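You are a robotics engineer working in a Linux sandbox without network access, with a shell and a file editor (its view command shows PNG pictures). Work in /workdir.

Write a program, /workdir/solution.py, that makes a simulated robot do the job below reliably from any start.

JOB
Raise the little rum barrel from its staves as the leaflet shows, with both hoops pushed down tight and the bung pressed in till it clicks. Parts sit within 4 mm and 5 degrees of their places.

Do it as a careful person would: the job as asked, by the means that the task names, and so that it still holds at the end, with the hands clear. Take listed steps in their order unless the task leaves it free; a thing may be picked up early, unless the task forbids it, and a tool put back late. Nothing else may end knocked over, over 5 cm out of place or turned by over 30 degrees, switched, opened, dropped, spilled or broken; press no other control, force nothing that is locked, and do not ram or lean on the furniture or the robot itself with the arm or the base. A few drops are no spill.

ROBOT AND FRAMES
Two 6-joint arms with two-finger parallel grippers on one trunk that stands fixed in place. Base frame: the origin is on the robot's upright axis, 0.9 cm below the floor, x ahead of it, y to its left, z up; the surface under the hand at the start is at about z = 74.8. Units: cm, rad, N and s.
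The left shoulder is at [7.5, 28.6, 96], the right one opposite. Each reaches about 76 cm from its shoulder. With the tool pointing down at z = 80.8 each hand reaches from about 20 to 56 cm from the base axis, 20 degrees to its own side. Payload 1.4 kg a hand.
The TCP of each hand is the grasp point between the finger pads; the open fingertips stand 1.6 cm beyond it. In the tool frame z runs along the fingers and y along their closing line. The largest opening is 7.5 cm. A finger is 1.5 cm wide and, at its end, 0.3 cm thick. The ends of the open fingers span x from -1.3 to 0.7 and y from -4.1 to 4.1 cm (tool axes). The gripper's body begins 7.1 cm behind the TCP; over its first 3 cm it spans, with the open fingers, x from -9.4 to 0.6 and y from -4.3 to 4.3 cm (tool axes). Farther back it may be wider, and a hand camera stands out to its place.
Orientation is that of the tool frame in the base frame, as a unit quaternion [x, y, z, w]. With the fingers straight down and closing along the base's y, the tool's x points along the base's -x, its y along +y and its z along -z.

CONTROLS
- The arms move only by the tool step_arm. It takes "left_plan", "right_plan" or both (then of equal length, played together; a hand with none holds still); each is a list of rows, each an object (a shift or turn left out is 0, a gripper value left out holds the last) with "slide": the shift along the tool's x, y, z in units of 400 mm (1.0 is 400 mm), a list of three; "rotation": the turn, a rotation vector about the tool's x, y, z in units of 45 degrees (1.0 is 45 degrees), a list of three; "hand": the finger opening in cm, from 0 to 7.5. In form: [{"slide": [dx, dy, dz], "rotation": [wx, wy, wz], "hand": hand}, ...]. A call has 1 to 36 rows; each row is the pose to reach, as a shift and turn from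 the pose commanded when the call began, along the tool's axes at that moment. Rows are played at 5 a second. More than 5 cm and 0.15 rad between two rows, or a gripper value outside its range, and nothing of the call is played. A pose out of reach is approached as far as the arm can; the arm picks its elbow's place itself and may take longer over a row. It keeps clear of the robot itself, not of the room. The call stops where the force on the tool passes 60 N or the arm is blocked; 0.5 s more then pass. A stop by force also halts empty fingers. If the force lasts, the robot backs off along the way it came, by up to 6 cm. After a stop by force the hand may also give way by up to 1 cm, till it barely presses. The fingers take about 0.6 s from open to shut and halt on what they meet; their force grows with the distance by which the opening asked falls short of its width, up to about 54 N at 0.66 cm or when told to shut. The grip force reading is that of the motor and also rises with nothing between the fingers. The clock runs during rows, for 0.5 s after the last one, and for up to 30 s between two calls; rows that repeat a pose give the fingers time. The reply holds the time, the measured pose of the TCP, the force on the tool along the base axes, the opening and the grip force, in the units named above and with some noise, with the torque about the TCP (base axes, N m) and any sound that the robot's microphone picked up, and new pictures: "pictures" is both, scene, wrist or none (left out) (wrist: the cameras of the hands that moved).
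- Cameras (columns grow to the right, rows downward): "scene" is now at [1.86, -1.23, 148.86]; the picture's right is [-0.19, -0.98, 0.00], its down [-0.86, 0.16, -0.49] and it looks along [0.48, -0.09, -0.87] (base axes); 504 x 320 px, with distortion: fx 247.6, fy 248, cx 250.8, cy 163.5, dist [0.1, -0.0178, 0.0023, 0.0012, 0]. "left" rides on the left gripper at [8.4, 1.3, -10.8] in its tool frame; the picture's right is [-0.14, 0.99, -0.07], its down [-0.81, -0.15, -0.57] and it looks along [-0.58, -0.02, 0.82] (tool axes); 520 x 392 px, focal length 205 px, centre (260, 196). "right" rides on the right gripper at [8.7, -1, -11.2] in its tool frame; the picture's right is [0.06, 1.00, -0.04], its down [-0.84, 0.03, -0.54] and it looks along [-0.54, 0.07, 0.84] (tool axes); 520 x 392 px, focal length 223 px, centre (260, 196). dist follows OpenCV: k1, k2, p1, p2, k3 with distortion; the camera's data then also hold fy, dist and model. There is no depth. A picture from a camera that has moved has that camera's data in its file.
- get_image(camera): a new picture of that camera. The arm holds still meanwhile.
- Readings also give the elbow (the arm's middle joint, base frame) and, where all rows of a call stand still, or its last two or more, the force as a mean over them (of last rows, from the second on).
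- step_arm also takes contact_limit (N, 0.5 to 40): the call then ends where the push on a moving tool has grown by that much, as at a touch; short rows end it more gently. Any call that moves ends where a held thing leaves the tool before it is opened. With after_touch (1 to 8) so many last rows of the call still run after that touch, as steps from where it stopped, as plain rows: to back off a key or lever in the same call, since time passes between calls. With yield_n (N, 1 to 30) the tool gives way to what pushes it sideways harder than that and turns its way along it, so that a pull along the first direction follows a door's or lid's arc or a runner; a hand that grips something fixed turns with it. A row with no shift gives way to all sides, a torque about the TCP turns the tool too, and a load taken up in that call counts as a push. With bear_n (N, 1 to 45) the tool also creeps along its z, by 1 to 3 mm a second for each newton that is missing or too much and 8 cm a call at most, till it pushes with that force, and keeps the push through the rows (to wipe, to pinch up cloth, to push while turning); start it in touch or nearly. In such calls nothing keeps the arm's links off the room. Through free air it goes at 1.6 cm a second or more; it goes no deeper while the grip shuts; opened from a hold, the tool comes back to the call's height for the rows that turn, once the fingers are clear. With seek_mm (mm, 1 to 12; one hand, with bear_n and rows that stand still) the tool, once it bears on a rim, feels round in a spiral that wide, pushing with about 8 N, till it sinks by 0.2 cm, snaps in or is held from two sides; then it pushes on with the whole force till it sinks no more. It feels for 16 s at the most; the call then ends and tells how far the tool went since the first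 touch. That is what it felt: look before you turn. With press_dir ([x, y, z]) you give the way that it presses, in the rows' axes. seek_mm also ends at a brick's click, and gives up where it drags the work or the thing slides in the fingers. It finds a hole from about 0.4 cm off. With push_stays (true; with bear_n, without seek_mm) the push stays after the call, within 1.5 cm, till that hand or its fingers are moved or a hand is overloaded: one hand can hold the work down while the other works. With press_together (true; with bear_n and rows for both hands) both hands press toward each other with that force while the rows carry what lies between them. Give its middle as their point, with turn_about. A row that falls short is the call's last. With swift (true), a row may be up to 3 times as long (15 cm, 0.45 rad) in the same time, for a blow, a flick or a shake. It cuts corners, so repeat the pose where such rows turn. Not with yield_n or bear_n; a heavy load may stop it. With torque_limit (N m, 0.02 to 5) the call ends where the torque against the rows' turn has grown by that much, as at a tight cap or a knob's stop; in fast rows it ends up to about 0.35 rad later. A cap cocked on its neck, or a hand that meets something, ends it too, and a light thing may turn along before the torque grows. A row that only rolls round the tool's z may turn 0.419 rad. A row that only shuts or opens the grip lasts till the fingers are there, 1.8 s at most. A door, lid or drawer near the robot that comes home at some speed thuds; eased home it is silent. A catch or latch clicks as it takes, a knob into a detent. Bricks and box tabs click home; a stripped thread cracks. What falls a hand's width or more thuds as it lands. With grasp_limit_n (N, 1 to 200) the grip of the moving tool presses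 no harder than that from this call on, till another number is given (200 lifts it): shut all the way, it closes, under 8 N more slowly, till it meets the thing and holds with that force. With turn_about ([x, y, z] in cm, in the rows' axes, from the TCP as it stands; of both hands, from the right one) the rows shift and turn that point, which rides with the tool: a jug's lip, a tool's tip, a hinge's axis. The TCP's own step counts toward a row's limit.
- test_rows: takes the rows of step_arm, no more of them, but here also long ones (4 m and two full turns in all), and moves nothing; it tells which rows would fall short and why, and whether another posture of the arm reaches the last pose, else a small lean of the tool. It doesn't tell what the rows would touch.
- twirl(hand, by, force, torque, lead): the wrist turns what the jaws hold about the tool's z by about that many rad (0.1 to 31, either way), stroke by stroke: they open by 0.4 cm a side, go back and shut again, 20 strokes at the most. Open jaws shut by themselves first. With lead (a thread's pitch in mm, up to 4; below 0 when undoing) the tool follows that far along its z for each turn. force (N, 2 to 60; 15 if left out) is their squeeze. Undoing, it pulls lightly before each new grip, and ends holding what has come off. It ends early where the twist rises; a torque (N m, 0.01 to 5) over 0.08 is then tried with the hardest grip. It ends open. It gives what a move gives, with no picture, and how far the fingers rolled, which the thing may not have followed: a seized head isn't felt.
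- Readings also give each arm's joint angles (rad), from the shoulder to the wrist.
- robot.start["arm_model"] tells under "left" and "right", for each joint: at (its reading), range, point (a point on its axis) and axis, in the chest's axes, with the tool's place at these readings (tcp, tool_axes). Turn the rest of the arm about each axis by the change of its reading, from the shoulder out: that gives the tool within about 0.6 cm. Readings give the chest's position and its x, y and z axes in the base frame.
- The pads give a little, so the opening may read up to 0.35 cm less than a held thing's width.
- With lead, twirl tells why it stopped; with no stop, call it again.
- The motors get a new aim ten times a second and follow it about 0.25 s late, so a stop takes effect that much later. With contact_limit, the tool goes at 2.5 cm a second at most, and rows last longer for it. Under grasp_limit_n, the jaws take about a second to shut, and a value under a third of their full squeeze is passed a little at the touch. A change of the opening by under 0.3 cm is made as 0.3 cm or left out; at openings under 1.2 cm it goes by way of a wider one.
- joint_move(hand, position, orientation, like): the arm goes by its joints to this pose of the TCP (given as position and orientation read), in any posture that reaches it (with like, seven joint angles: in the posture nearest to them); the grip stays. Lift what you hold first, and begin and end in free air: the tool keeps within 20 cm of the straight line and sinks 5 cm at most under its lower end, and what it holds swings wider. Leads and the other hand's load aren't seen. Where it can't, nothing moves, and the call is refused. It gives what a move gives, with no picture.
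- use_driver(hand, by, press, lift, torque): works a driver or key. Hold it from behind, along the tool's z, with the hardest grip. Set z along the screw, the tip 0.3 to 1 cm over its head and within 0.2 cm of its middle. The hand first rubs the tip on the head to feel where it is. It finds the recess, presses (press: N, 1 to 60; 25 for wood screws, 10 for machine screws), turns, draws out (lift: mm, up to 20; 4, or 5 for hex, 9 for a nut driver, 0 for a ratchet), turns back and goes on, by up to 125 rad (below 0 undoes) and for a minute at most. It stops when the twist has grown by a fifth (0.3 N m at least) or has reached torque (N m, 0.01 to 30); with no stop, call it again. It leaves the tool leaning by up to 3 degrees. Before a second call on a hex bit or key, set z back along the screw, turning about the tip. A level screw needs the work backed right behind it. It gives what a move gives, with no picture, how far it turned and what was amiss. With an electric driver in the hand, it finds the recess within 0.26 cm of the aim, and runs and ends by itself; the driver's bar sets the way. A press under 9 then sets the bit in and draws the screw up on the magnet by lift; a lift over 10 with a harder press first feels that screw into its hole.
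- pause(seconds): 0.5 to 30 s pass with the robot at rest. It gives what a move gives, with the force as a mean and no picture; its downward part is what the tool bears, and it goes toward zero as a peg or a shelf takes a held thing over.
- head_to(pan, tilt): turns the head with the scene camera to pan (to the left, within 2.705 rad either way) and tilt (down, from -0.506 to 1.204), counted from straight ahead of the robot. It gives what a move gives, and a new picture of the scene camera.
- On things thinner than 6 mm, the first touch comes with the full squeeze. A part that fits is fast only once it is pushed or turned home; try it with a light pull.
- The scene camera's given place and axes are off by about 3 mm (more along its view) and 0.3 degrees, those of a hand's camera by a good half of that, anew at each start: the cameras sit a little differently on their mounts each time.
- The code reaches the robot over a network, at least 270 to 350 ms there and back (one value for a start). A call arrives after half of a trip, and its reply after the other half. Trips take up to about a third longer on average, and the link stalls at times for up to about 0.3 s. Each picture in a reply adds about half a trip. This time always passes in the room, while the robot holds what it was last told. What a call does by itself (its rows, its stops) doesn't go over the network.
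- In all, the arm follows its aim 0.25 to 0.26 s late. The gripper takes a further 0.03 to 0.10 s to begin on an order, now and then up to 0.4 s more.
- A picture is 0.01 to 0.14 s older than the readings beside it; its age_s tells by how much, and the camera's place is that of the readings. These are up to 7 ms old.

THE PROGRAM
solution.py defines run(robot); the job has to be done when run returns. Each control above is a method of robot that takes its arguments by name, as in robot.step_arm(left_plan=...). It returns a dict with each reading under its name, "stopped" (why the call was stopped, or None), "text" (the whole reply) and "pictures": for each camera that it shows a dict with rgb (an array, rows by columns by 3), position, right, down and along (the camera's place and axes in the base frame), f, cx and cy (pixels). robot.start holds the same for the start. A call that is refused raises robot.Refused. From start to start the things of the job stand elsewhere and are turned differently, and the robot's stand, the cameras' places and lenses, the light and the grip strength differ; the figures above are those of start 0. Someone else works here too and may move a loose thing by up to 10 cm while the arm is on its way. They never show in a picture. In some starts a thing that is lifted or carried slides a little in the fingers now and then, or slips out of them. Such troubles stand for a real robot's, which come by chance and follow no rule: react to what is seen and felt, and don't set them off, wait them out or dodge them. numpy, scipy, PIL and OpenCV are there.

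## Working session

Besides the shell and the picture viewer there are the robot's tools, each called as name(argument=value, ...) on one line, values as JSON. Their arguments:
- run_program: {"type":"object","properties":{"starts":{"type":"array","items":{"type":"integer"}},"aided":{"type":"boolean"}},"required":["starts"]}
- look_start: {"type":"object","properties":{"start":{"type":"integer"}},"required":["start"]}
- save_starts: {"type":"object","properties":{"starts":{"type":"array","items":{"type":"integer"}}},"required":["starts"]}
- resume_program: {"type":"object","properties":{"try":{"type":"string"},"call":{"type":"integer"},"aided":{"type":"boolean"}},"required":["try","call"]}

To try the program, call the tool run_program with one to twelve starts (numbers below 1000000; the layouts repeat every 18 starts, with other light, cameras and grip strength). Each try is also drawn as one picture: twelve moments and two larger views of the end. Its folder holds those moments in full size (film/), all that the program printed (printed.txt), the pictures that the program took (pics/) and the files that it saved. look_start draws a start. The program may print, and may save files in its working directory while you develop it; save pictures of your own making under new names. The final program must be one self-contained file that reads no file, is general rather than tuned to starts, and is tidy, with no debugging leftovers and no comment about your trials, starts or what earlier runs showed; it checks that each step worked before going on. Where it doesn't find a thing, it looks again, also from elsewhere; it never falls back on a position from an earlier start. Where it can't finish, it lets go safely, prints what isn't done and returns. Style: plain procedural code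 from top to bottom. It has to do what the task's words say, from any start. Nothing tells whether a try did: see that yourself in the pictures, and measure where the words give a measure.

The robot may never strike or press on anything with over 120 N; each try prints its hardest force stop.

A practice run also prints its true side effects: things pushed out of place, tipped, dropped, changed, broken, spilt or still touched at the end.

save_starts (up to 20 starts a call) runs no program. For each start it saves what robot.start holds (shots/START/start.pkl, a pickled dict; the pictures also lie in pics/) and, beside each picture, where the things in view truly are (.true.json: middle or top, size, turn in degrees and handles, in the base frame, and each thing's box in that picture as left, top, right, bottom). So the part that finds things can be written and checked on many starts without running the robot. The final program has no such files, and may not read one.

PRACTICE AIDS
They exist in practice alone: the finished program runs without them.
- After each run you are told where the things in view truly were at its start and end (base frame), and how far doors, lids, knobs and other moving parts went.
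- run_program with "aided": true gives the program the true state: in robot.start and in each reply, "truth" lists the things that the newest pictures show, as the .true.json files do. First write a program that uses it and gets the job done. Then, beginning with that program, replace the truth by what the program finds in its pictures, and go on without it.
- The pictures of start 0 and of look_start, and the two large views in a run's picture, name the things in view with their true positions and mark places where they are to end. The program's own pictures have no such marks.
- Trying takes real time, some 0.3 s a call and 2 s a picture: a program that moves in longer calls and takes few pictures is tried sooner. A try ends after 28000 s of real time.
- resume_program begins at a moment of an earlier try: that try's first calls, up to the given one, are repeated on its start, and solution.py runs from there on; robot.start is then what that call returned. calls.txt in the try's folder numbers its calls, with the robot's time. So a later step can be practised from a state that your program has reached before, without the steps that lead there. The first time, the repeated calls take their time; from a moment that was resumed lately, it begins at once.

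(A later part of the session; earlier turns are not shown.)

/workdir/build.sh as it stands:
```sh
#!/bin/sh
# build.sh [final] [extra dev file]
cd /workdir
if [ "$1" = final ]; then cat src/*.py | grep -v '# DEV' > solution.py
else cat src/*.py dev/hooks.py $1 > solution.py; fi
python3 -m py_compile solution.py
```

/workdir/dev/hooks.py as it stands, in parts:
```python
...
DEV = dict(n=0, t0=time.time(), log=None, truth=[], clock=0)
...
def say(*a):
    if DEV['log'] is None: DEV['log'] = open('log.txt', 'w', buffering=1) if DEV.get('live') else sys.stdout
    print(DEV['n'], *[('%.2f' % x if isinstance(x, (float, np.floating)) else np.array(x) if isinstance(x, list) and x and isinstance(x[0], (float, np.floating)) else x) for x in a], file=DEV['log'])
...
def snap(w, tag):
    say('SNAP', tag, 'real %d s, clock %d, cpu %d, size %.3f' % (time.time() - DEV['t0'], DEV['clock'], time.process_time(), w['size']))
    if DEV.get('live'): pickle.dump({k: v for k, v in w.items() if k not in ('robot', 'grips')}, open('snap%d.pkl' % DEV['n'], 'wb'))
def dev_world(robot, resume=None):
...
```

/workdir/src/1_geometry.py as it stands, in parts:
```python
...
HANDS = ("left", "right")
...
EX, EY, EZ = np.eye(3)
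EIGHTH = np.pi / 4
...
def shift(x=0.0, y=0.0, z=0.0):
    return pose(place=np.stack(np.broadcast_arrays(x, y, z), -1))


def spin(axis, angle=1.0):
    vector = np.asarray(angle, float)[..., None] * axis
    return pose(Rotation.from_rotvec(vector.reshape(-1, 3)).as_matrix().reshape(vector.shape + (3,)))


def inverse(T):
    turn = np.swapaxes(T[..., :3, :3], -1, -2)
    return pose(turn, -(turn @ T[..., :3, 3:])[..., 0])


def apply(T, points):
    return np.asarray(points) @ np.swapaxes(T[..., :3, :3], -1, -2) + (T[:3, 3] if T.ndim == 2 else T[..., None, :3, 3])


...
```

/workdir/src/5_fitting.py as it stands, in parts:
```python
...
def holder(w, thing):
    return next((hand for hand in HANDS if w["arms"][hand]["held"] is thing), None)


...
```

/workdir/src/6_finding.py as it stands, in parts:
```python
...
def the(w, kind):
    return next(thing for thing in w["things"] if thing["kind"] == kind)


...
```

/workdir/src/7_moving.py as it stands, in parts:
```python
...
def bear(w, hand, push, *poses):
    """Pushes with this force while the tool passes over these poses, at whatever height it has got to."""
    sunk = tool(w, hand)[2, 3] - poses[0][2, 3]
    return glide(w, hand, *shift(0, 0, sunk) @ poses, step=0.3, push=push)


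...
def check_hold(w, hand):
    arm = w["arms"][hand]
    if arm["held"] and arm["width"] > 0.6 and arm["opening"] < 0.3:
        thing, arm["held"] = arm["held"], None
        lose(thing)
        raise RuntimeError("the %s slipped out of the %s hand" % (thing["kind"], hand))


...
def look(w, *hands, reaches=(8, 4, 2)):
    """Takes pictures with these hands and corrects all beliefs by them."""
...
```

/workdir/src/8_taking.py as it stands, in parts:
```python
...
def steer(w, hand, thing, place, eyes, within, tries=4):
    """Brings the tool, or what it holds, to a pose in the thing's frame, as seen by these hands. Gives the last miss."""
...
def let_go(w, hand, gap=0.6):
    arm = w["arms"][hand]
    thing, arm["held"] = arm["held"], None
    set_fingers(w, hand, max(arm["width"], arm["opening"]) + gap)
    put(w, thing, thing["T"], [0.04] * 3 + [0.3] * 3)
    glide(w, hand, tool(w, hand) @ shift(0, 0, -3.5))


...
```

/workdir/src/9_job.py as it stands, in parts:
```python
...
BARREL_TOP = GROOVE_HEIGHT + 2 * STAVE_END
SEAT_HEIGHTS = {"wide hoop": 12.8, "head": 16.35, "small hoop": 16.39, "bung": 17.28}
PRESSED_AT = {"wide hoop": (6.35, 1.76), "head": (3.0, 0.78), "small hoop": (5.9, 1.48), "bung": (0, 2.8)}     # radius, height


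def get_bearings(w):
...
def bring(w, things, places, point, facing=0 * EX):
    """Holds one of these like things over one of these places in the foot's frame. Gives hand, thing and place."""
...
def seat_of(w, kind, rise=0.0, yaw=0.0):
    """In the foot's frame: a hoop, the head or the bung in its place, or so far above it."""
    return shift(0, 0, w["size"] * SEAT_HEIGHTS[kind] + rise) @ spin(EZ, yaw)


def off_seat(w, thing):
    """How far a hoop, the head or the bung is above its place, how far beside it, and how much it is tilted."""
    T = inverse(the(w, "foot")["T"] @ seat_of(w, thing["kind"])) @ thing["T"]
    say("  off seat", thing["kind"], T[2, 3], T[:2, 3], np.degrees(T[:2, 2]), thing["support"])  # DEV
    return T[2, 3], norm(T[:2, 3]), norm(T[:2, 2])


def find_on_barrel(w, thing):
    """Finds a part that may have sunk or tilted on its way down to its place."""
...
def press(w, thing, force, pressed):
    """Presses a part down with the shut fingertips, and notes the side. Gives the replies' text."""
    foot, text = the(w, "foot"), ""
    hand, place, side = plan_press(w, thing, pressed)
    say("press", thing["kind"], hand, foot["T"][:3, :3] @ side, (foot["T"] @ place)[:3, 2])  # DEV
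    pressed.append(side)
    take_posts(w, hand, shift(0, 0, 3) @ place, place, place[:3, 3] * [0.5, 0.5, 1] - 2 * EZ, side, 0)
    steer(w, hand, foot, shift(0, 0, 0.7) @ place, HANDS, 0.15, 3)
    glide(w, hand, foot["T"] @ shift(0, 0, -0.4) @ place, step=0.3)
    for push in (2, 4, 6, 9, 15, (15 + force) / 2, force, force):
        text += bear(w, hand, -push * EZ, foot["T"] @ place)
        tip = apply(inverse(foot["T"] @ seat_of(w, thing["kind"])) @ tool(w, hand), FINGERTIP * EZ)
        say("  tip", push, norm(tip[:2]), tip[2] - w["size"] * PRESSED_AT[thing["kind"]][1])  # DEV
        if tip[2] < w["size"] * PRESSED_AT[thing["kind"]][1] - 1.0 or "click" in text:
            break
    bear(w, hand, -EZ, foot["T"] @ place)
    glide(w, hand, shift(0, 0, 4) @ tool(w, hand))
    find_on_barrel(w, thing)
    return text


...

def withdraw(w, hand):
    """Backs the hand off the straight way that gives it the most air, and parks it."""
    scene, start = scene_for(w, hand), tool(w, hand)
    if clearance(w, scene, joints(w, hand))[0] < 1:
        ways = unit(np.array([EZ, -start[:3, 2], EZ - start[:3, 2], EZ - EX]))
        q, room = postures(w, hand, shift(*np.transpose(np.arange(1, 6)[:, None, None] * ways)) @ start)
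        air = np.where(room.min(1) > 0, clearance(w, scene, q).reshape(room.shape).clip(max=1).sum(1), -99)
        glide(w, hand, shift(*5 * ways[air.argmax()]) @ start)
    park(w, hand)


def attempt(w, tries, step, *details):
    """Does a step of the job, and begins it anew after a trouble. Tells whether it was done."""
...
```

```bash
cd /workdir && grep -v -E "look|  \. " runs/031*/log.txt | cut -c1-130 | head -90
```

```text
1057   off seat small hoop -16.54 [  9.83 -43.98] [-0.43 -0.32] 0.00
1057 placing [1.32 1.34]
1057 take small hoop [42.15 43.45 74.51] left costs [7.7 inf] grip [-3.23 -4.4   2.03] [ 0.31 -0.43 -0.85] 2.10
1061   steer left miss 0.17 [ 0.11 -0.13 -0.  ] [ 0.24 -0.02  0.03]
1063   steer left miss 0.20 [ 0.11 -0.14 -0.09] [ 0.25  0.16 -0.18]
1065   steer left miss 0.19 [ 0.1  -0.13 -0.09] [ 0.19  0.22 -0.43]
1068   inspect 5 0.83 0.83 [ 0.   -0.   -0.01 -0.02  0.08 -0.01]
1068 SNAP held real 117 s, clock 1696, cpu 2, size 0.993
1073 SNAP over real 137 s, clock 1712, cpu 3, size 0.993
1076   steer left miss 0.11 [-0.03  0.08  0.04] [ 0.39  0.17 -0.  ]
1079   steer left miss 0.15 [-0.02  0.08 -0.09] [ 0.43  0.2  -0.11]
1082   steer left miss 0.16 [-0.05  0.06 -0.1 ] [ 0.39  0.26 -0.01]
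1085   steer left miss 0.25 [-0.02  0.03 -0.21] [ 0.3   0.19 -0.11]
1088   steer left miss 0.11 [-0.07  0.05 -0.02] [0.27 0.28 0.14]
1091   steer left miss 0.27 [ 0.   -0.04  0.26] [-0.01  0.13  0.17]
1095   inspect 1 0.89 0.89 [-0.05  0.02  0.    0.12  0.03 -0.35]
1095 SNAP laid on real 171 s, clock 1731, cpu 5, size 0.993
1095   off seat small hoop 0.85 [-0.14 -0.03] [-0.54 -2.96] 0.89
1095 press small hoop right [ 0.02 -1.   -0.  ] [ 0.3   0.01 -0.95]
1103   steer right miss 0.06 [ 0.04  0.04 -0.01] [-0.34  0.08  0.15]
1105   tip 2 5.84 0.72
1106   tip 4 6.06 0.28
1107   tip 6 5.95 0.02
1108   tip 9 5.96 -0.04
1109   tip 15 6.07 -0.11
1110   tip 20.00 6.23 -0.37
1111   tip 25 6.29 -0.79
1112   tip 25 6.31 -0.84
1116   inspect 5 0.83 0.83 [ 0.12  0.    0.01 -0.03 -0.06 -0.63]
1116 SNAP pressed real 243 s, clock 1779, cpu 7, size 0.993
1116   off seat small hoop 0.18 [-0.16  0.11] [-2.14  3.89] 0.83
1116 press small hoop left [0. 1. 0.] [ 0.15 -0.   -0.99]
1124   steer left miss 0.19 [-0.12 -0.03  0.14] [-0.33 -0.26 -0.18]
1127   steer left miss 0.09 [-0.07 -0.    0.06] [-0.24 -0.08 -0.1 ]
1129   tip 2 5.69 0.06
1130   tip 4 5.71 -0.08
1131   tip 6 5.72 -0.11
1132   tip 9 5.73 -0.15
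1133   tip 15 5.77 -0.23
1134   tip 20.00 5.89 -0.38
1135   tip 25 5.98 -0.80
1136   tip 25 6.01 -0.80
1140   inspect 1 0.86 0.86 [-0.05 -0.01 -0.01  0.1   0.02 -0.3 ]
1140 SNAP pressed real 308 s, clock 1827, cpu 9, size 0.993
1140   off seat small hoop -0.09 [-0.18  0.01] [-1.01  0.44] 0.85
1140 press small hoop right [-0.86  0.51 -0.  ] [ 0.08  0.13 -0.99]
1148   steer right miss 0.12 [-0.1   0.08 -0.01] [ 0.1  -0.    0.02]
1150   tip 2 5.71 -0.01
1151   tip 4 5.71 -0.02
1152   tip 6 5.71 -0.04
1153   tip 9 5.71 -0.05
1154   tip 15 5.71 -0.17
1155   tip 20.00 5.72 -0.26
1156   tip 25 5.72 -0.85
1157   tip 25 5.73 -0.81
1161   inspect 1 0.89 0.89 [ 0.   -0.   -0.    0.06  0.02 -0.02]
1161 SNAP pressed real 377 s, clock 1875, cpu 10, size 0.993
1161   off seat small hoop -0.13 [-0.19  0.06] [-1.16  0.5 ] 0.90
```

```bash
cd /workdir && python3 - <<'E'
p='src/9_job.py'; s=open(p).read()
s=s.replace('''def withdraw(''','''def work_in(w, hand, push, *places):
    """Moves what the hand holds over these places while it pushes so, all in the foot's frame, and looks."""
    foot = the(w, "foot")["T"]
    text = bear(w, hand, foot[:3, :3] @ push, *foot @ places @ inverse(w["arms"][hand]["grip"]))
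    check_hold(w, hand)
    look(w, *HANDS)
    off_seat(w, w["arms"][hand]["held"])  # DEV
    return text


def fit_head(w):
    """Dips one edge of the head between the staves, slides it home against them, and levels it onto their ledge."""
    foot, thing, pressed = the(w, "foot"), the(w, "head"), []
    if holder(w, thing) or abs(off_seat(w, thing)[0]) > 0.9:
        hand, _, seat = bring(w, [thing], seat_of(w, "head", 0, np.arange(8) * EIGHTH), BARREL_TOP * EZ)
        steer(w, hand, foot, seat @ shift(-0.6, 0, 2.7) @ spin(EY, 0.15), HANDS, 0.15, 3)
        steer(w, hand, foot, seat @ shift(-0.6, 0, 1.9) @ spin(EY, 0.15), HANDS, 0.25, 2)
        work_in(w, hand, -3 * EZ, seat @ shift(-0.6) @ spin(EY, 0.15))
        wiggle = shift(0, 0.3 * np.array([0, 1, -1, 1, -1, 0])) @ spin(EZ, 0.04 * np.array([0, 1, 1, -1, -1, 0]))
        for tilt in (0.15, 0.12, 0.05, 0):
            work_in(w, hand, 7 * tilt * seat[:3, 0] - 4 * EZ, *seat @ shift(2 * tilt) @ wiggle @ spin(EY, tilt))
        for push in (6, 9, 12):
            if off_seat(w, thing)[0] > 0.3:
                work_in(w, hand, -push * EZ, *seat @ SPIRAL)
        work_in(w, hand, -EZ, seat)
        let_go(w, hand)
        find_on_barrel(w, thing)
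    for _ in range(3):
        rise, aside, tilt = off_seat(w, thing)
        if rise + 4 * tilt < 0.35 and aside < 0.5:
            thing["seat"] = "head"
            return
        press(w, thing, 15, pressed)
    raise RuntimeError("the head would not go in")


def fit_bung(w):
    foot, thing, text = the(w, "foot"), the(w, "bung"), ""
    if holder(w, thing) or off_seat(w, thing)[1] > 0.7:
        hand, _, seat = bring(w, [thing], seat_of(w, "bung", 0.6, np.arange(0, 6.2, 0.26)), BARREL_TOP * EZ)
        for height, within in ((1.8, 0.2), (1.0, 0.08), (0.6, 0.2)):
            seat[:2, 3] = apply(inverse(foot["T"]) @ the(w, "head")["T"], 2.2 * EZ)[:2]
            steer(w, hand, foot, shift(0, 0, height) @ seat, HANDS, within, 3)
        for push in (2, 4, 6, 8):
            if off_seat(w, thing)[0] > 0.75:
                text += work_in(w, hand, -push * EZ, *seat @ SPIRAL)
        work_in(w, hand, -EZ, seat)
        snap(w, "bung in")  # DEV
        let_go(w, hand)
        find_on_barrel(w, thing)
    for force in (35, 45):
        if "click" in text + press(w, thing, force, []):
            thing["seat"] = "bung"
            return
    raise RuntimeError("the bung did not click")


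def withdraw(''')
s=s.replace('''# radius, height
''','''# radius, height
SPIRAL = spin(EZ, np.arange(19) * 1.1) @ shift(np.r_[np.linspace(0, 0.4, 18), 0]) @ spin(EZ, np.arange(19) * -1.1)
''',1)
s=s.replace('''[1] - 1.0 or "click"''','''[1] - 0.8 - 0.03 * push or "click"''')
open(p,'w').write(s)
E
cat > dev/r3.py <<'E'
RESUME = ('031',1161)
def run(robot):
    w = dev_world(robot, RESUME)
    try:
        the(w, 'small hoop')['seat'] = 'small hoop'
        attempt(w, 1, fit_bung)
        off_seat(w, the(w, 'bung'))
        for h in HANDS: withdraw(w, h)
        snap(w, 'end')
    except Exception:
        say(traceback.format_exc())
E
./build.sh dev/r3.py
```

```text
(no output)
```

resume_program(try="031_start15", call=1161, aided=true)

```text
start 15: the program ran to its end; ended at 2078 s after 105 calls; force stops 0; side effects: none; picture: runs/032_start15/film.png
truly, at the start (base frame, cm): barrel foot middle [41.9, -1.6, 77.1], turned -103.0 degrees; tap stave middle [26.6, 26.9, 76.1], turned 136.0 degrees; oak stave middle [58.6, 0.5, 75.7], turned 178.0 degrees; oak stave middle [24.4, 10.5, 75.7], turned 77.0 degrees; oak stave middle [52.4, 25.6, 75.7], turned 76.0 degrees; oak stave middle [48.6, -28.1, 75.7], turned -57.0 degrees; oak stave middle [28.5, -41.9, 75.7], turned 41.0 degrees; oak stave middle [28.8, -12.8, 75.7], turned -95.0 degrees; oak stave middle [59.1, -29.3, 76.5], turned -152.0 degrees; wide hoop middle [47.8, -40.3, 75.4], turned -76.0 degrees; small hoop middle [42.5, 43.4, 75.3], turned 172.0 degrees; barrel head middle [27.3, -2.0, 75.7], turned -84.0 degrees; barrel bung middle [21.9, -15.8, 75.9], turned -93.0 degrees; bung block middle [35.4, -35.9, 75.6], turned -67.0 degrees; stave block middle [41.5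, 20.3, 76.1], turned -111.0 degrees; stave block middle [45.1, -19.2, 76.1], turned -45.0 degrees
truly, at the end (base frame, cm): barrel foot middle [42.0, -1.6, 77.1], turned -103.0 degrees; tap stave middle [35.1, -0.2, 84.7], turned -103.0 degrees; oak stave middle [46.5, 1.2, 84.7], turned 122.0 degrees; oak stave middle [39.1, 2.8, 84.7], turned -147.0 degrees; oak stave middle [44.9, -6.2, 84.7], turned 32.0 degrees; oak stave middle [43.2, 3.5, 84.7], turned 167.0 degrees; oak stave middle [40.8, -6.9, 84.7], turned -13.0 degrees; oak stave middle [47.2, -2.9, 84.7], turned 77.0 degrees; oak stave middle [37.5, -4.6, 84.7], turned -58.0 degrees; wide hoop middle [42.0, -1.8, 88.4], turned -69.0 degrees; small hoop middle [42.1, -1.8, 91.7], turned -166.0 degrees; barrel head middle [42.0, -1.8, 92.1], turned -148.0 degrees; barrel bung middle [41.9, -1.8, 93.7], turned 177.0 degrees; bung block middle [35.4, -35.9, 75.6], turned -67.0 degrees; stave block middle [41.5, 20.3, 76.1], turned -111.0 degrees; stave block middle [45.1, -19.2, 76.1], turned -45.0 degrees
Trouble: the left arm was stopped: stopped in row 6 (left hand): the arm was blocked (hand on something outside); the commanded pose is now the measured one
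```

```bash
cd /workdir && grep -v -E "  \. .*\]$" runs/032*/log.txt | cut -c1-160 | head -90
```

```text
1164   off seat bung -17.32 [16.22 18.45] [-1.3  -0.49] 0.91
1164 placing [1.3  1.31]
1164 take bung [ 21.8  -15.85  74.52] right costs [inf 8.1] grip [ 0.33 -0.57  2.89] [-0.26  0.45 -0.85] 4.61
1166     look r bung 85/51 foot 82/100 oak  61/27 tap  51/38 wide 93/26
1168     look r bung 85/50 foot 83/80 tap  62/29
1168   steer right miss 0.27 [0.06 0.24 0.11] [-0.47 -0.52  0.21]
1170     look r bung 84/50 foot 78/67
1170   steer right miss 0.31 [0.11 0.26 0.12] [-0.38 -0.61  0.38]
1172     look r bung 82/50 foot 81/74
1172   steer right miss 0.16 [ 0.01 -0.11 -0.11] [ 0.45 -0.28 -0.04]
1175   inspect 29 0.69 0.71 [-0.02 -0.01  0.03  0.16 -0.16  0.1 ]
1175     look r *bung 66/22 foot 88/92 tap  73/31
1175 SNAP held real 292 s, clock 1909, cpu 1, size 0.993
1179     look lr *bung 72/42 head 87/119 smal 88/299 wide 81/136 oak  85/70
1179 SNAP over real 321 s, clock 1924, cpu 2, size 0.993
1182     look lr *bung 69/38 head 86/96 smal 85/275 wide 82/159 oak  84/66
1182   steer right miss 0.41 [ 0.17 -0.05 -0.36] [-0.25 -0.33 -0.01]
1185     look lr *bung 71/39 head 86/95 smal 88/274 oak  85/65 wide 84/159
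1185   steer right miss 0.47 [ 0.16 -0.17 -0.37] [-0.37 -0.87 -0.26]
1188     look lr *bung 66/41 head 86/103 smal 88/277 oak  83/67 wide 81/155
1188   steer right miss 0.27 [-0.21 -0.14  0.02] [-0.06  0.36  0.48]
1191     look lr *bung 80/40 head 77/83 smal 89/271 oak  85/65 wide 81/160
1191   steer right miss 0.11 [ 0.02 -0.07 -0.07] [ 0.21 -0.11 -0.22]
1194     look lr *bung 78/40 head 79/82 smal 89/272 oak  86/65 wide 82/157
1194   steer right miss 0.13 [-0.   -0.1  -0.08] [-0.    0.1  -0.07]
1197     look lr *bung 78/39 head 76/83 smal 89/272 oak  87/65 wide 82/156
1197   steer right miss 0.13 [-0.   -0.1  -0.07] [-0.32 -0.19 -0.3 ]
1200     look lr *bung 63/39 head 72/74 smal 89/268 oak  84/66 wide 83/155
1200   steer right miss 0.14 [-0.13 -0.   -0.04] [-0.04  0.13 -0.07]
1200   off seat bung 1.16 [-0.14 -0.12] [-0.07  0.11] 0.64
1203     look lr *bung 53/36 head 70/74 smal 90/268 oak  85/64 wide 83/153
1203   off seat bung 1.13 [-0.12 -0.11] [-0.29  0.5 ] 0.53
1203   off seat bung 1.13 [-0.12 -0.11] [-0.29  0.5 ] 0.53
1206     look lr *bung 50/29 head 75/73 smal 90/268 oak  86/64 wide 82/151
1206   off seat bung 1.07 [-0.13 -0.03] [ 0.32 -0.07] 0.50
1206   off seat bung 1.07 [-0.13 -0.03] [ 0.32 -0.07] 0.50
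1209     look lr *bung 66/29 head 76/72 smal 89/269 oak  86/64 wide 83/150
1209   off seat bung 1.04 [-0.15  0.01] [ 0.05 -0.08] 0.66
1209   off seat bung 1.04 [-0.15  0.01] [ 0.05 -0.08] 0.66
1212     look lr *bung 57/28 head 72/73 smal 89/269 oak  86/64 wide 80/149
1212   off seat bung 0.99 [-0.14  0.03] [ 0.19 -0.18] 0.58
1215     look lr *bung 61/29 head 74/72 smal 88/270 oak  85/65 wide 82/150
1215   off seat bung 0.97 [-0.16  0.04] [ 0.4  -0.34] 0.61
1215 SNAP bung in real 457 s, clock 1971, cpu 5, size 0.993
1219   inspect 16 0.74 0.77 [ 0.02 -0.   -0.01 -0.01  0.01  0.23]
1219     look lr bung 76/96 head 75/91 smal 89/295 oak  86/67 wide 75/163
1219 press bung left [0.5  0.87 0.  ] [ 0.26 -0.15 -0.95]
1224     look lr bung 66/88 head 71/99 smal 89/294 wide 79/155 oak  74/83
1227     look lr bung 69/75 head 70/92 smal 90/286 wide 80/153 oak  80/82
1227   steer left miss 0.12 [-0.06  0.02  0.1 ] [-0.18 -0.1   0.16]
1229   tip 2 0.28 1.15
1230   tip 4 0.14 1.07
1231   tip 6 0.12 0.90
1232   tip 9 0.08 0.84
1233   tip 15 0.42 0.38
1234   tip 25.00 0.77 -0.40
1235   tip 35 0.86 -0.95
1236   tip 35 0.84 -1.00
1240   inspect 20 0.66 0.66 [-0.08 -0.16 -0.01  0.11 -0.13 -0.69]
1240     look lr bung 63/81 head 80/84 smal 91/295 wide 81/159 oak  80/86
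1240 press bung left [0.5  0.87 0.  ] [ 0.26 -0.15 -0.96]
1245     look lr bung 56/79 head 81/88 smal 89/295 wide 81/160 oak  77/84
1248     look lr bung 58/64 head 83/85 smal 90/285 wide 83/160 oak  80/89
1248   steer left miss 0.16 [0.04 0.07 0.14] [-0.19  0.01  0.06]
1251     look lr bung 58/65 head 84/83 smal 90/285 wide 85/161 oak  80/88
1251   steer left miss 0.15 [0.06 0.06 0.13] [-0.21 -0.04  0.11]
1254     look lr bung 56/65 head 83/84 smal 90/285 wide 84/161 oak  79/90
1254   steer left miss 0.16 [0.07 0.05 0.13] [-0.21 -0.07  0.07]
1256   tip 2 0.44 0.38
1257   tip 4 0.44 0.31
1258   tip 6 0.45 0.26
1259   tip 9 0.50 0.21
1260   tip 15 0.65 0.06
1261   tip 30.00 0.98 -0.82
1262      . l [41.02 -1.41 96.46] op 0.00 F [0 1 6] e [ -3 -12 -20  19 -11   2] stops so far: 1 stopped in row 6 (left hand): the arm was blocked (hand on somet
1262 TROUBLE the left arm was stopped: stopped in row 6 (left hand): the arm was blocked (hand on something outside); the commanded pose is now the measured one
1262   off seat bung 0.48 [-0.25  0.1 ] [10.55 -1.41] 0.56
1263      . l [ 40.74  -1.6  113.45] op 0.00 F [ 0 -1 -1] e [ -29 -332  221 -378  -82   51] stops so far: 1
1264      . l [33.68 40.79 99.93] op 0.00 F [-1 -2 -1] e [-200 -160  503 -476 -495   87] stops so far: 1
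1266      . r [ 32.47 -43.01 106.76] op 3.09 F [-1  1 -3] e [ -8 -13  -1   3  -2   1] stops so far: 1
1266 SNAP end real 604 s, clock 2077, cpu 9, size 0.993
```

```bash
cd /workdir && grep -E "^12(2[89]|3[0-8]|5[5-9]|6[0-2]) +\. " runs/032*/log.txt | cut -c1-130; grep -il -E "sound|click|thud" runs/0*/log.txt; python3 dev/lk.py 32 4 2.6 1215-:190,80,330,220 1219-:190,80,330,220 1240-:190,80,330,220 1254-:190,80,330,220
```

```text
1228      . l [41.74 -1.71 97.35] op 0.00 F [ 4 -2  3] e [  0   4 -18   2   1  -2]
1229      . l [41.57 -1.57 97.31] op 0.00 F [ 3 -2  2] e [-4  1  1 -7  1  0]
1230      . l [41.48 -1.48 97.23] op 0.00 F [0 0 4] e [ 1  4 -4  3  3 -1]
1231      . l [41.27 -1.33 97.07] op 0.00 F [-2  1  5] e [ 0 -4 11  1  2  0]
1232      . l [41.34 -1.34 97.01] op 0.00 F [ 0  1 10] e [ 0  3 -6 15  5 -2]
1233      . l [41.07 -1.15 96.55] op 0.00 F [ 1 -1 14] e [ 0  4  5 19  5 -2]
1234      . l [40.8  -0.95 95.78] op 0.00 F [ 0  0 22] e [ 1 -1 21 16  6 -3]
1235      . l [40.74 -0.89 95.23] op 0.00 F [ 3 -1 38] e [-3  3  6 34  6 -5]
1236      . l [40.75 -0.9  95.18] op 0.00 F [ 1 -2 37] e [ 0 -2 -7 47  6 -6]
1237      . l [41.17 -1.49 96.52] op 0.00 F [-1  2  7] e [ -2 -24 -12  21 -10   1]
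1238      . l [ 41.22  -1.42 100.51] op 0.00 F [-4  2 -2] e [-3  1 -2  2 -3 -1]
1255      . l [41.18 -1.38 96.63] op 0.00 F [ 2 -3  4] e [  1  -1 -12   7  -1   1]
1256      . l [40.96 -1.17 96.56] op 0.00 F [-3  2  0] e [ 1  2 -3 10  3 -2]
1257      . l [40.97 -1.16 96.48] op 0.00 F [0 0 4] e [-1  0  1  6 -3 -1]
1258      . l [40.97 -1.13 96.43] op 0.00 F [1 0 7] e [ 0 -2  3  6  0  0]
1259      . l [40.93 -1.1  96.38] op 0.00 F [0 1 9] e [-1 -2  2  9  1  0]
1260      . l [40.81 -1.02 96.24] op 0.00 F [-1  2 14] e [ 0  2 -3 20  2 -3]
1261      . l [40.61 -0.8  95.36] op 0.00 F [ 1 -2 30] e [-1 10  9 20  5 -3]
1262      . l [41.02 -1.41 96.46] op 0.00 F [0 1 6] e [ -3 -12 -20  19 -11   2] stops so far: 1 stopped in row 6 (left hand): the 
```

View /workdir/pics/m.png

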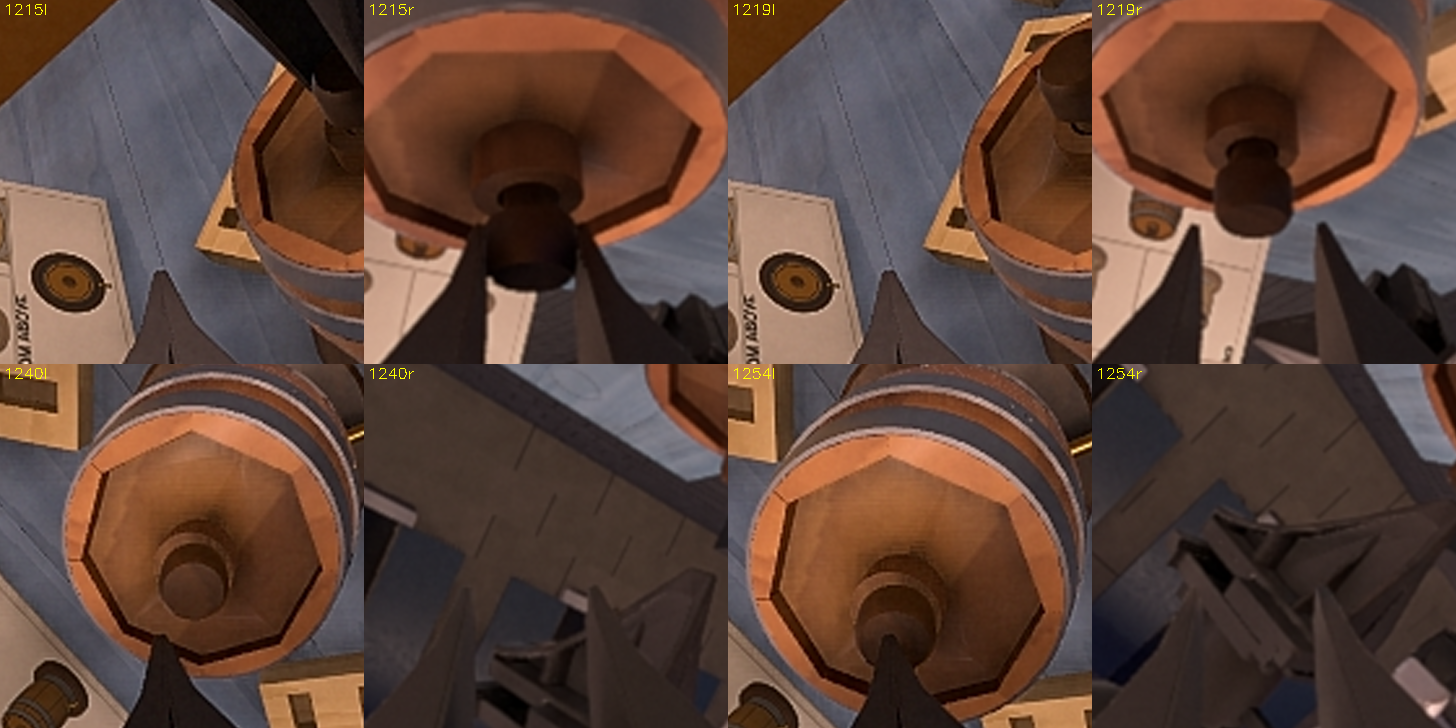

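```bash
cd /workdir && python3 dev/lk.py 32 3 3 1224r-:250,20,420,170 1240r-:250,20,420,170 1240r:250,20,420,170
```

```text
(no output)
```

View /workdir/pics/m.png

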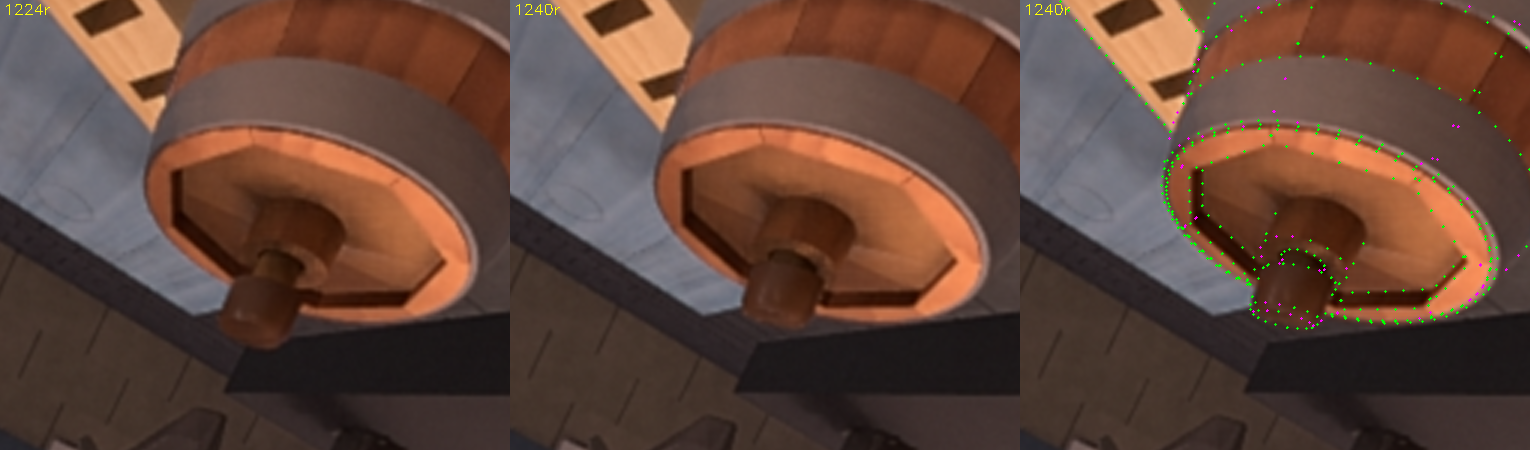

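```bash
cd /workdir && cat > dev/r3.py <<'E'
RESUME = ('032',1215)
def run(robot):
    w = dev_world(robot, RESUME)
    try:
        thing = the(w, 'bung'); hand = holder(w, thing); foot = the(w, 'foot')
        now = inverse(foot['T']) @ thing['T']
        seat = seat_of(w, 'bung', 0, np.arctan2(now[1, 0], now[0, 0]))
        seat[:2, 3] = apply(inverse(foot["T"]) @ the(w, "head")["T"], 2.2 * EZ)[:2]; say(seat[:3, 3]); off_seat(w, the(w, 'head'))
        for push in (5, 10, 14, 18, 22, 26, 30, 34, 34, 10, 1):
            text = work_in(w, hand, -push * EZ, seat)
            if 'click' in text: say(text)
        let_go(w, hand)
        find_on_barrel(w, thing); off_seat(w, thing)
        snap(w, 'end')
    except Exception:
        say(traceback.format_exc())
E
./build.sh dev/r3.py
```

```text
(no output)
```

resume_program(try="032_start15", call=1215, aided=true)

```text
start 15: the program ran to its end; ended at 2010 s after 37 calls; force stops 0; side effects: none; picture: runs/033_start15/film.png
truly, at the start (base frame, cm): barrel foot middle [41.9, -1.6, 77.1], turned -103.0 degrees; tap stave middle [26.6, 26.9, 76.1], turned 136.0 degrees; oak stave middle [58.6, 0.5, 75.7], turned 178.0 degrees; oak stave middle [24.4, 10.5, 75.7], turned 77.0 degrees; oak stave middle [52.4, 25.6, 75.7], turned 76.0 degrees; oak stave middle [48.6, -28.1, 75.7], turned -57.0 degrees; oak stave middle [28.5, -41.9, 75.7], turned 41.0 degrees; oak stave middle [28.8, -12.8, 75.7], turned -95.0 degrees; oak stave middle [59.1, -29.3, 76.5], turned -152.0 degrees; wide hoop middle [47.8, -40.3, 75.4], turned -76.0 degrees; small hoop middle [42.5, 43.4, 75.3], turned 172.0 degrees; barrel head middle [27.3, -2.0, 75.7], turned -84.0 degrees; barrel bung middle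 [21.9, -15.8, 75.9], turned -93.0 degrees; bung block middle [35.4, -35.9, 75.6], turned -67.0 degrees; stave block middle [41.5, 20.3, 76.1], turned -111.0 degrees; stave block middle [45.1, -19.2, 76.1], turned -45.0 degrees
truly, at the end (base frame, cm): barrel foot middle [42.0, -1.6, 77.1], turned -103.0 degrees; tap stave middle [35.1, -0.1, 84.7], turned -103.0 degrees; oak stave middle [46.5, 1.2, 84.7], turned 122.0 degrees; oak stave middle [39.1, 2.9, 84.7], turned -148.0 degrees; oak stave middle [44.9, -6.2, 84.7], turned 32.0 degrees; oak stave middle [43.2, 3.6, 84.7], turned 167.0 degrees; oak stave middle [40.8, -6.9, 84.7], turned -13.0 degrees; oak stave middle [47.2, -2.8, 84.7], turned 77.0 degrees; oak stave middle [37.5, -4.5, 84.7], turned -58.0 degrees; wide hoop middle [42.0, -1.7, 88.4], turned -70.0 degrees; small hoop middle [42.0, -1.7, 91.7], turned -167.0 degrees; barrel head middle [42.0, -1.7, 92.1], turned -148.0 degrees; barrel bung middle [42.0, -1.7, 93.4], turned 177.0 degrees; stave block middle [45.1, -19.2, 76.1], turned -45.0 degrees; stave block middle [41.5, 20.3, 76.1], turned -111.0 degrees; leaflet middle [74.6, -6.2, 88.6], turned -91.0 degrees
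```

```bash
cd /workdir && grep -v -E "look" runs/033*/log.txt | cut -c1-200 | head -90
```

```text
1215 [-0.14 -0.   17.16]
1215   off seat head 0.02 [-0.13  0.  ] [-0.26 -0.12] 0.74
1216      . r [41.37 -2.09 95.73] op 2.40 F [1 1 5] e [-1  2 -2  4  3  0]
1218   off seat bung 0.99 [-0.13  0.05] [-0.23 -0.22] 0.56
1219      . r [41.29 -2.16 95.63] op 2.40 F [ 3  1 11] e [ 2 -6 14 -9  8 -2]
1221   off seat bung 0.94 [-0.18  0.03] [0.44 0.16] 0.59
1222      . r [41.26 -2.28 95.29] op 2.40 F [ 1  1 13] e [-2  9 -2  9  4 -4]
1224   off seat bung 0.58 [-0.18  0.12] [-0.42 -0.32] 0.78
1225      . r [41.25 -2.25 95.26] op 2.40 F [ 2  1 16] e [-1 -4  9 -3  6 -4]
1227   off seat bung 0.57 [-0.15  0.09] [0.13 0.39] 0.69
1228      . r [41.12 -2.33 94.82] op 2.40 F [-1 -1 21] e [ 1 10 -2 14  8 -3]
1230   off seat bung 0.50 [-0.16  0.1 ] [-0.23 -0.32] 0.72
1231      . r [41.18 -2.28 94.73] op 2.40 F [ 3  1 24] e [ 0  1 14 -9  7 -3]
1233   off seat bung 0.45 [-0.17  0.06] [0.27 0.5 ] 0.52
1234      . r [41.23 -2.26 94.86] op 2.40 F [ 0 -1 29] e [ 0  5 -5  8  8 -2]
1236   off seat bung 0.37 [-0.16  0.07] [-0.11 -0.26] 0.62
1237      . r [41.2  -2.26 94.66] op 2.40 F [ 3  3 33] e [-1  2  8 -5  6 -1] heard: snap
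1239   off seat bung 0.07 [-0.15  0.11] [-0.2   0.01] 0.64
1240      . r [41.29 -2.16 94.78] op 2.40 F [ 2  2 31] e [-2 -1  1  2  2 -3]
1242   off seat bung 0.07 [-0.13  0.11] [-0.12 -0.16] 0.62
1243      . r [41.58 -1.69 95.55] op 2.40 F [ 1  0 12] e [ -1 -14  -2 -20 -10   3]
1245   off seat bung 0.56 [-0.18 -0.37] [1.27 1.25] 0.62
1246      . r [41.57 -1.65 95.36] op 2.40 F [1 2 2] e [  2   3  -6 -12  -9   4]
1248   off seat bung 0.44 [-0.2  -0.18] [ 0.08 -0.14] 0.63
1249      . r [41.32 -2.13 95.05] op 3.09 F [-1  0  2] e [ 1  4 -8  5 -8 -2]
1250      . r [39.72 -3.19 97.78] op 3.09 F [ 0 -1 -2] e [ 1  1  5 -1 -2 -3]
1252   inspect 20 0.73 0.74 [-0.02 -0.02 -0.01  0.03 -0.13 -0.11]
1252   off seat bung 0.09 [-0.2   0.09] [ 0.33 -0.14] 0.82
1252 SNAP end real 286 s, clock 2008, cpu 3, size 0.993
```

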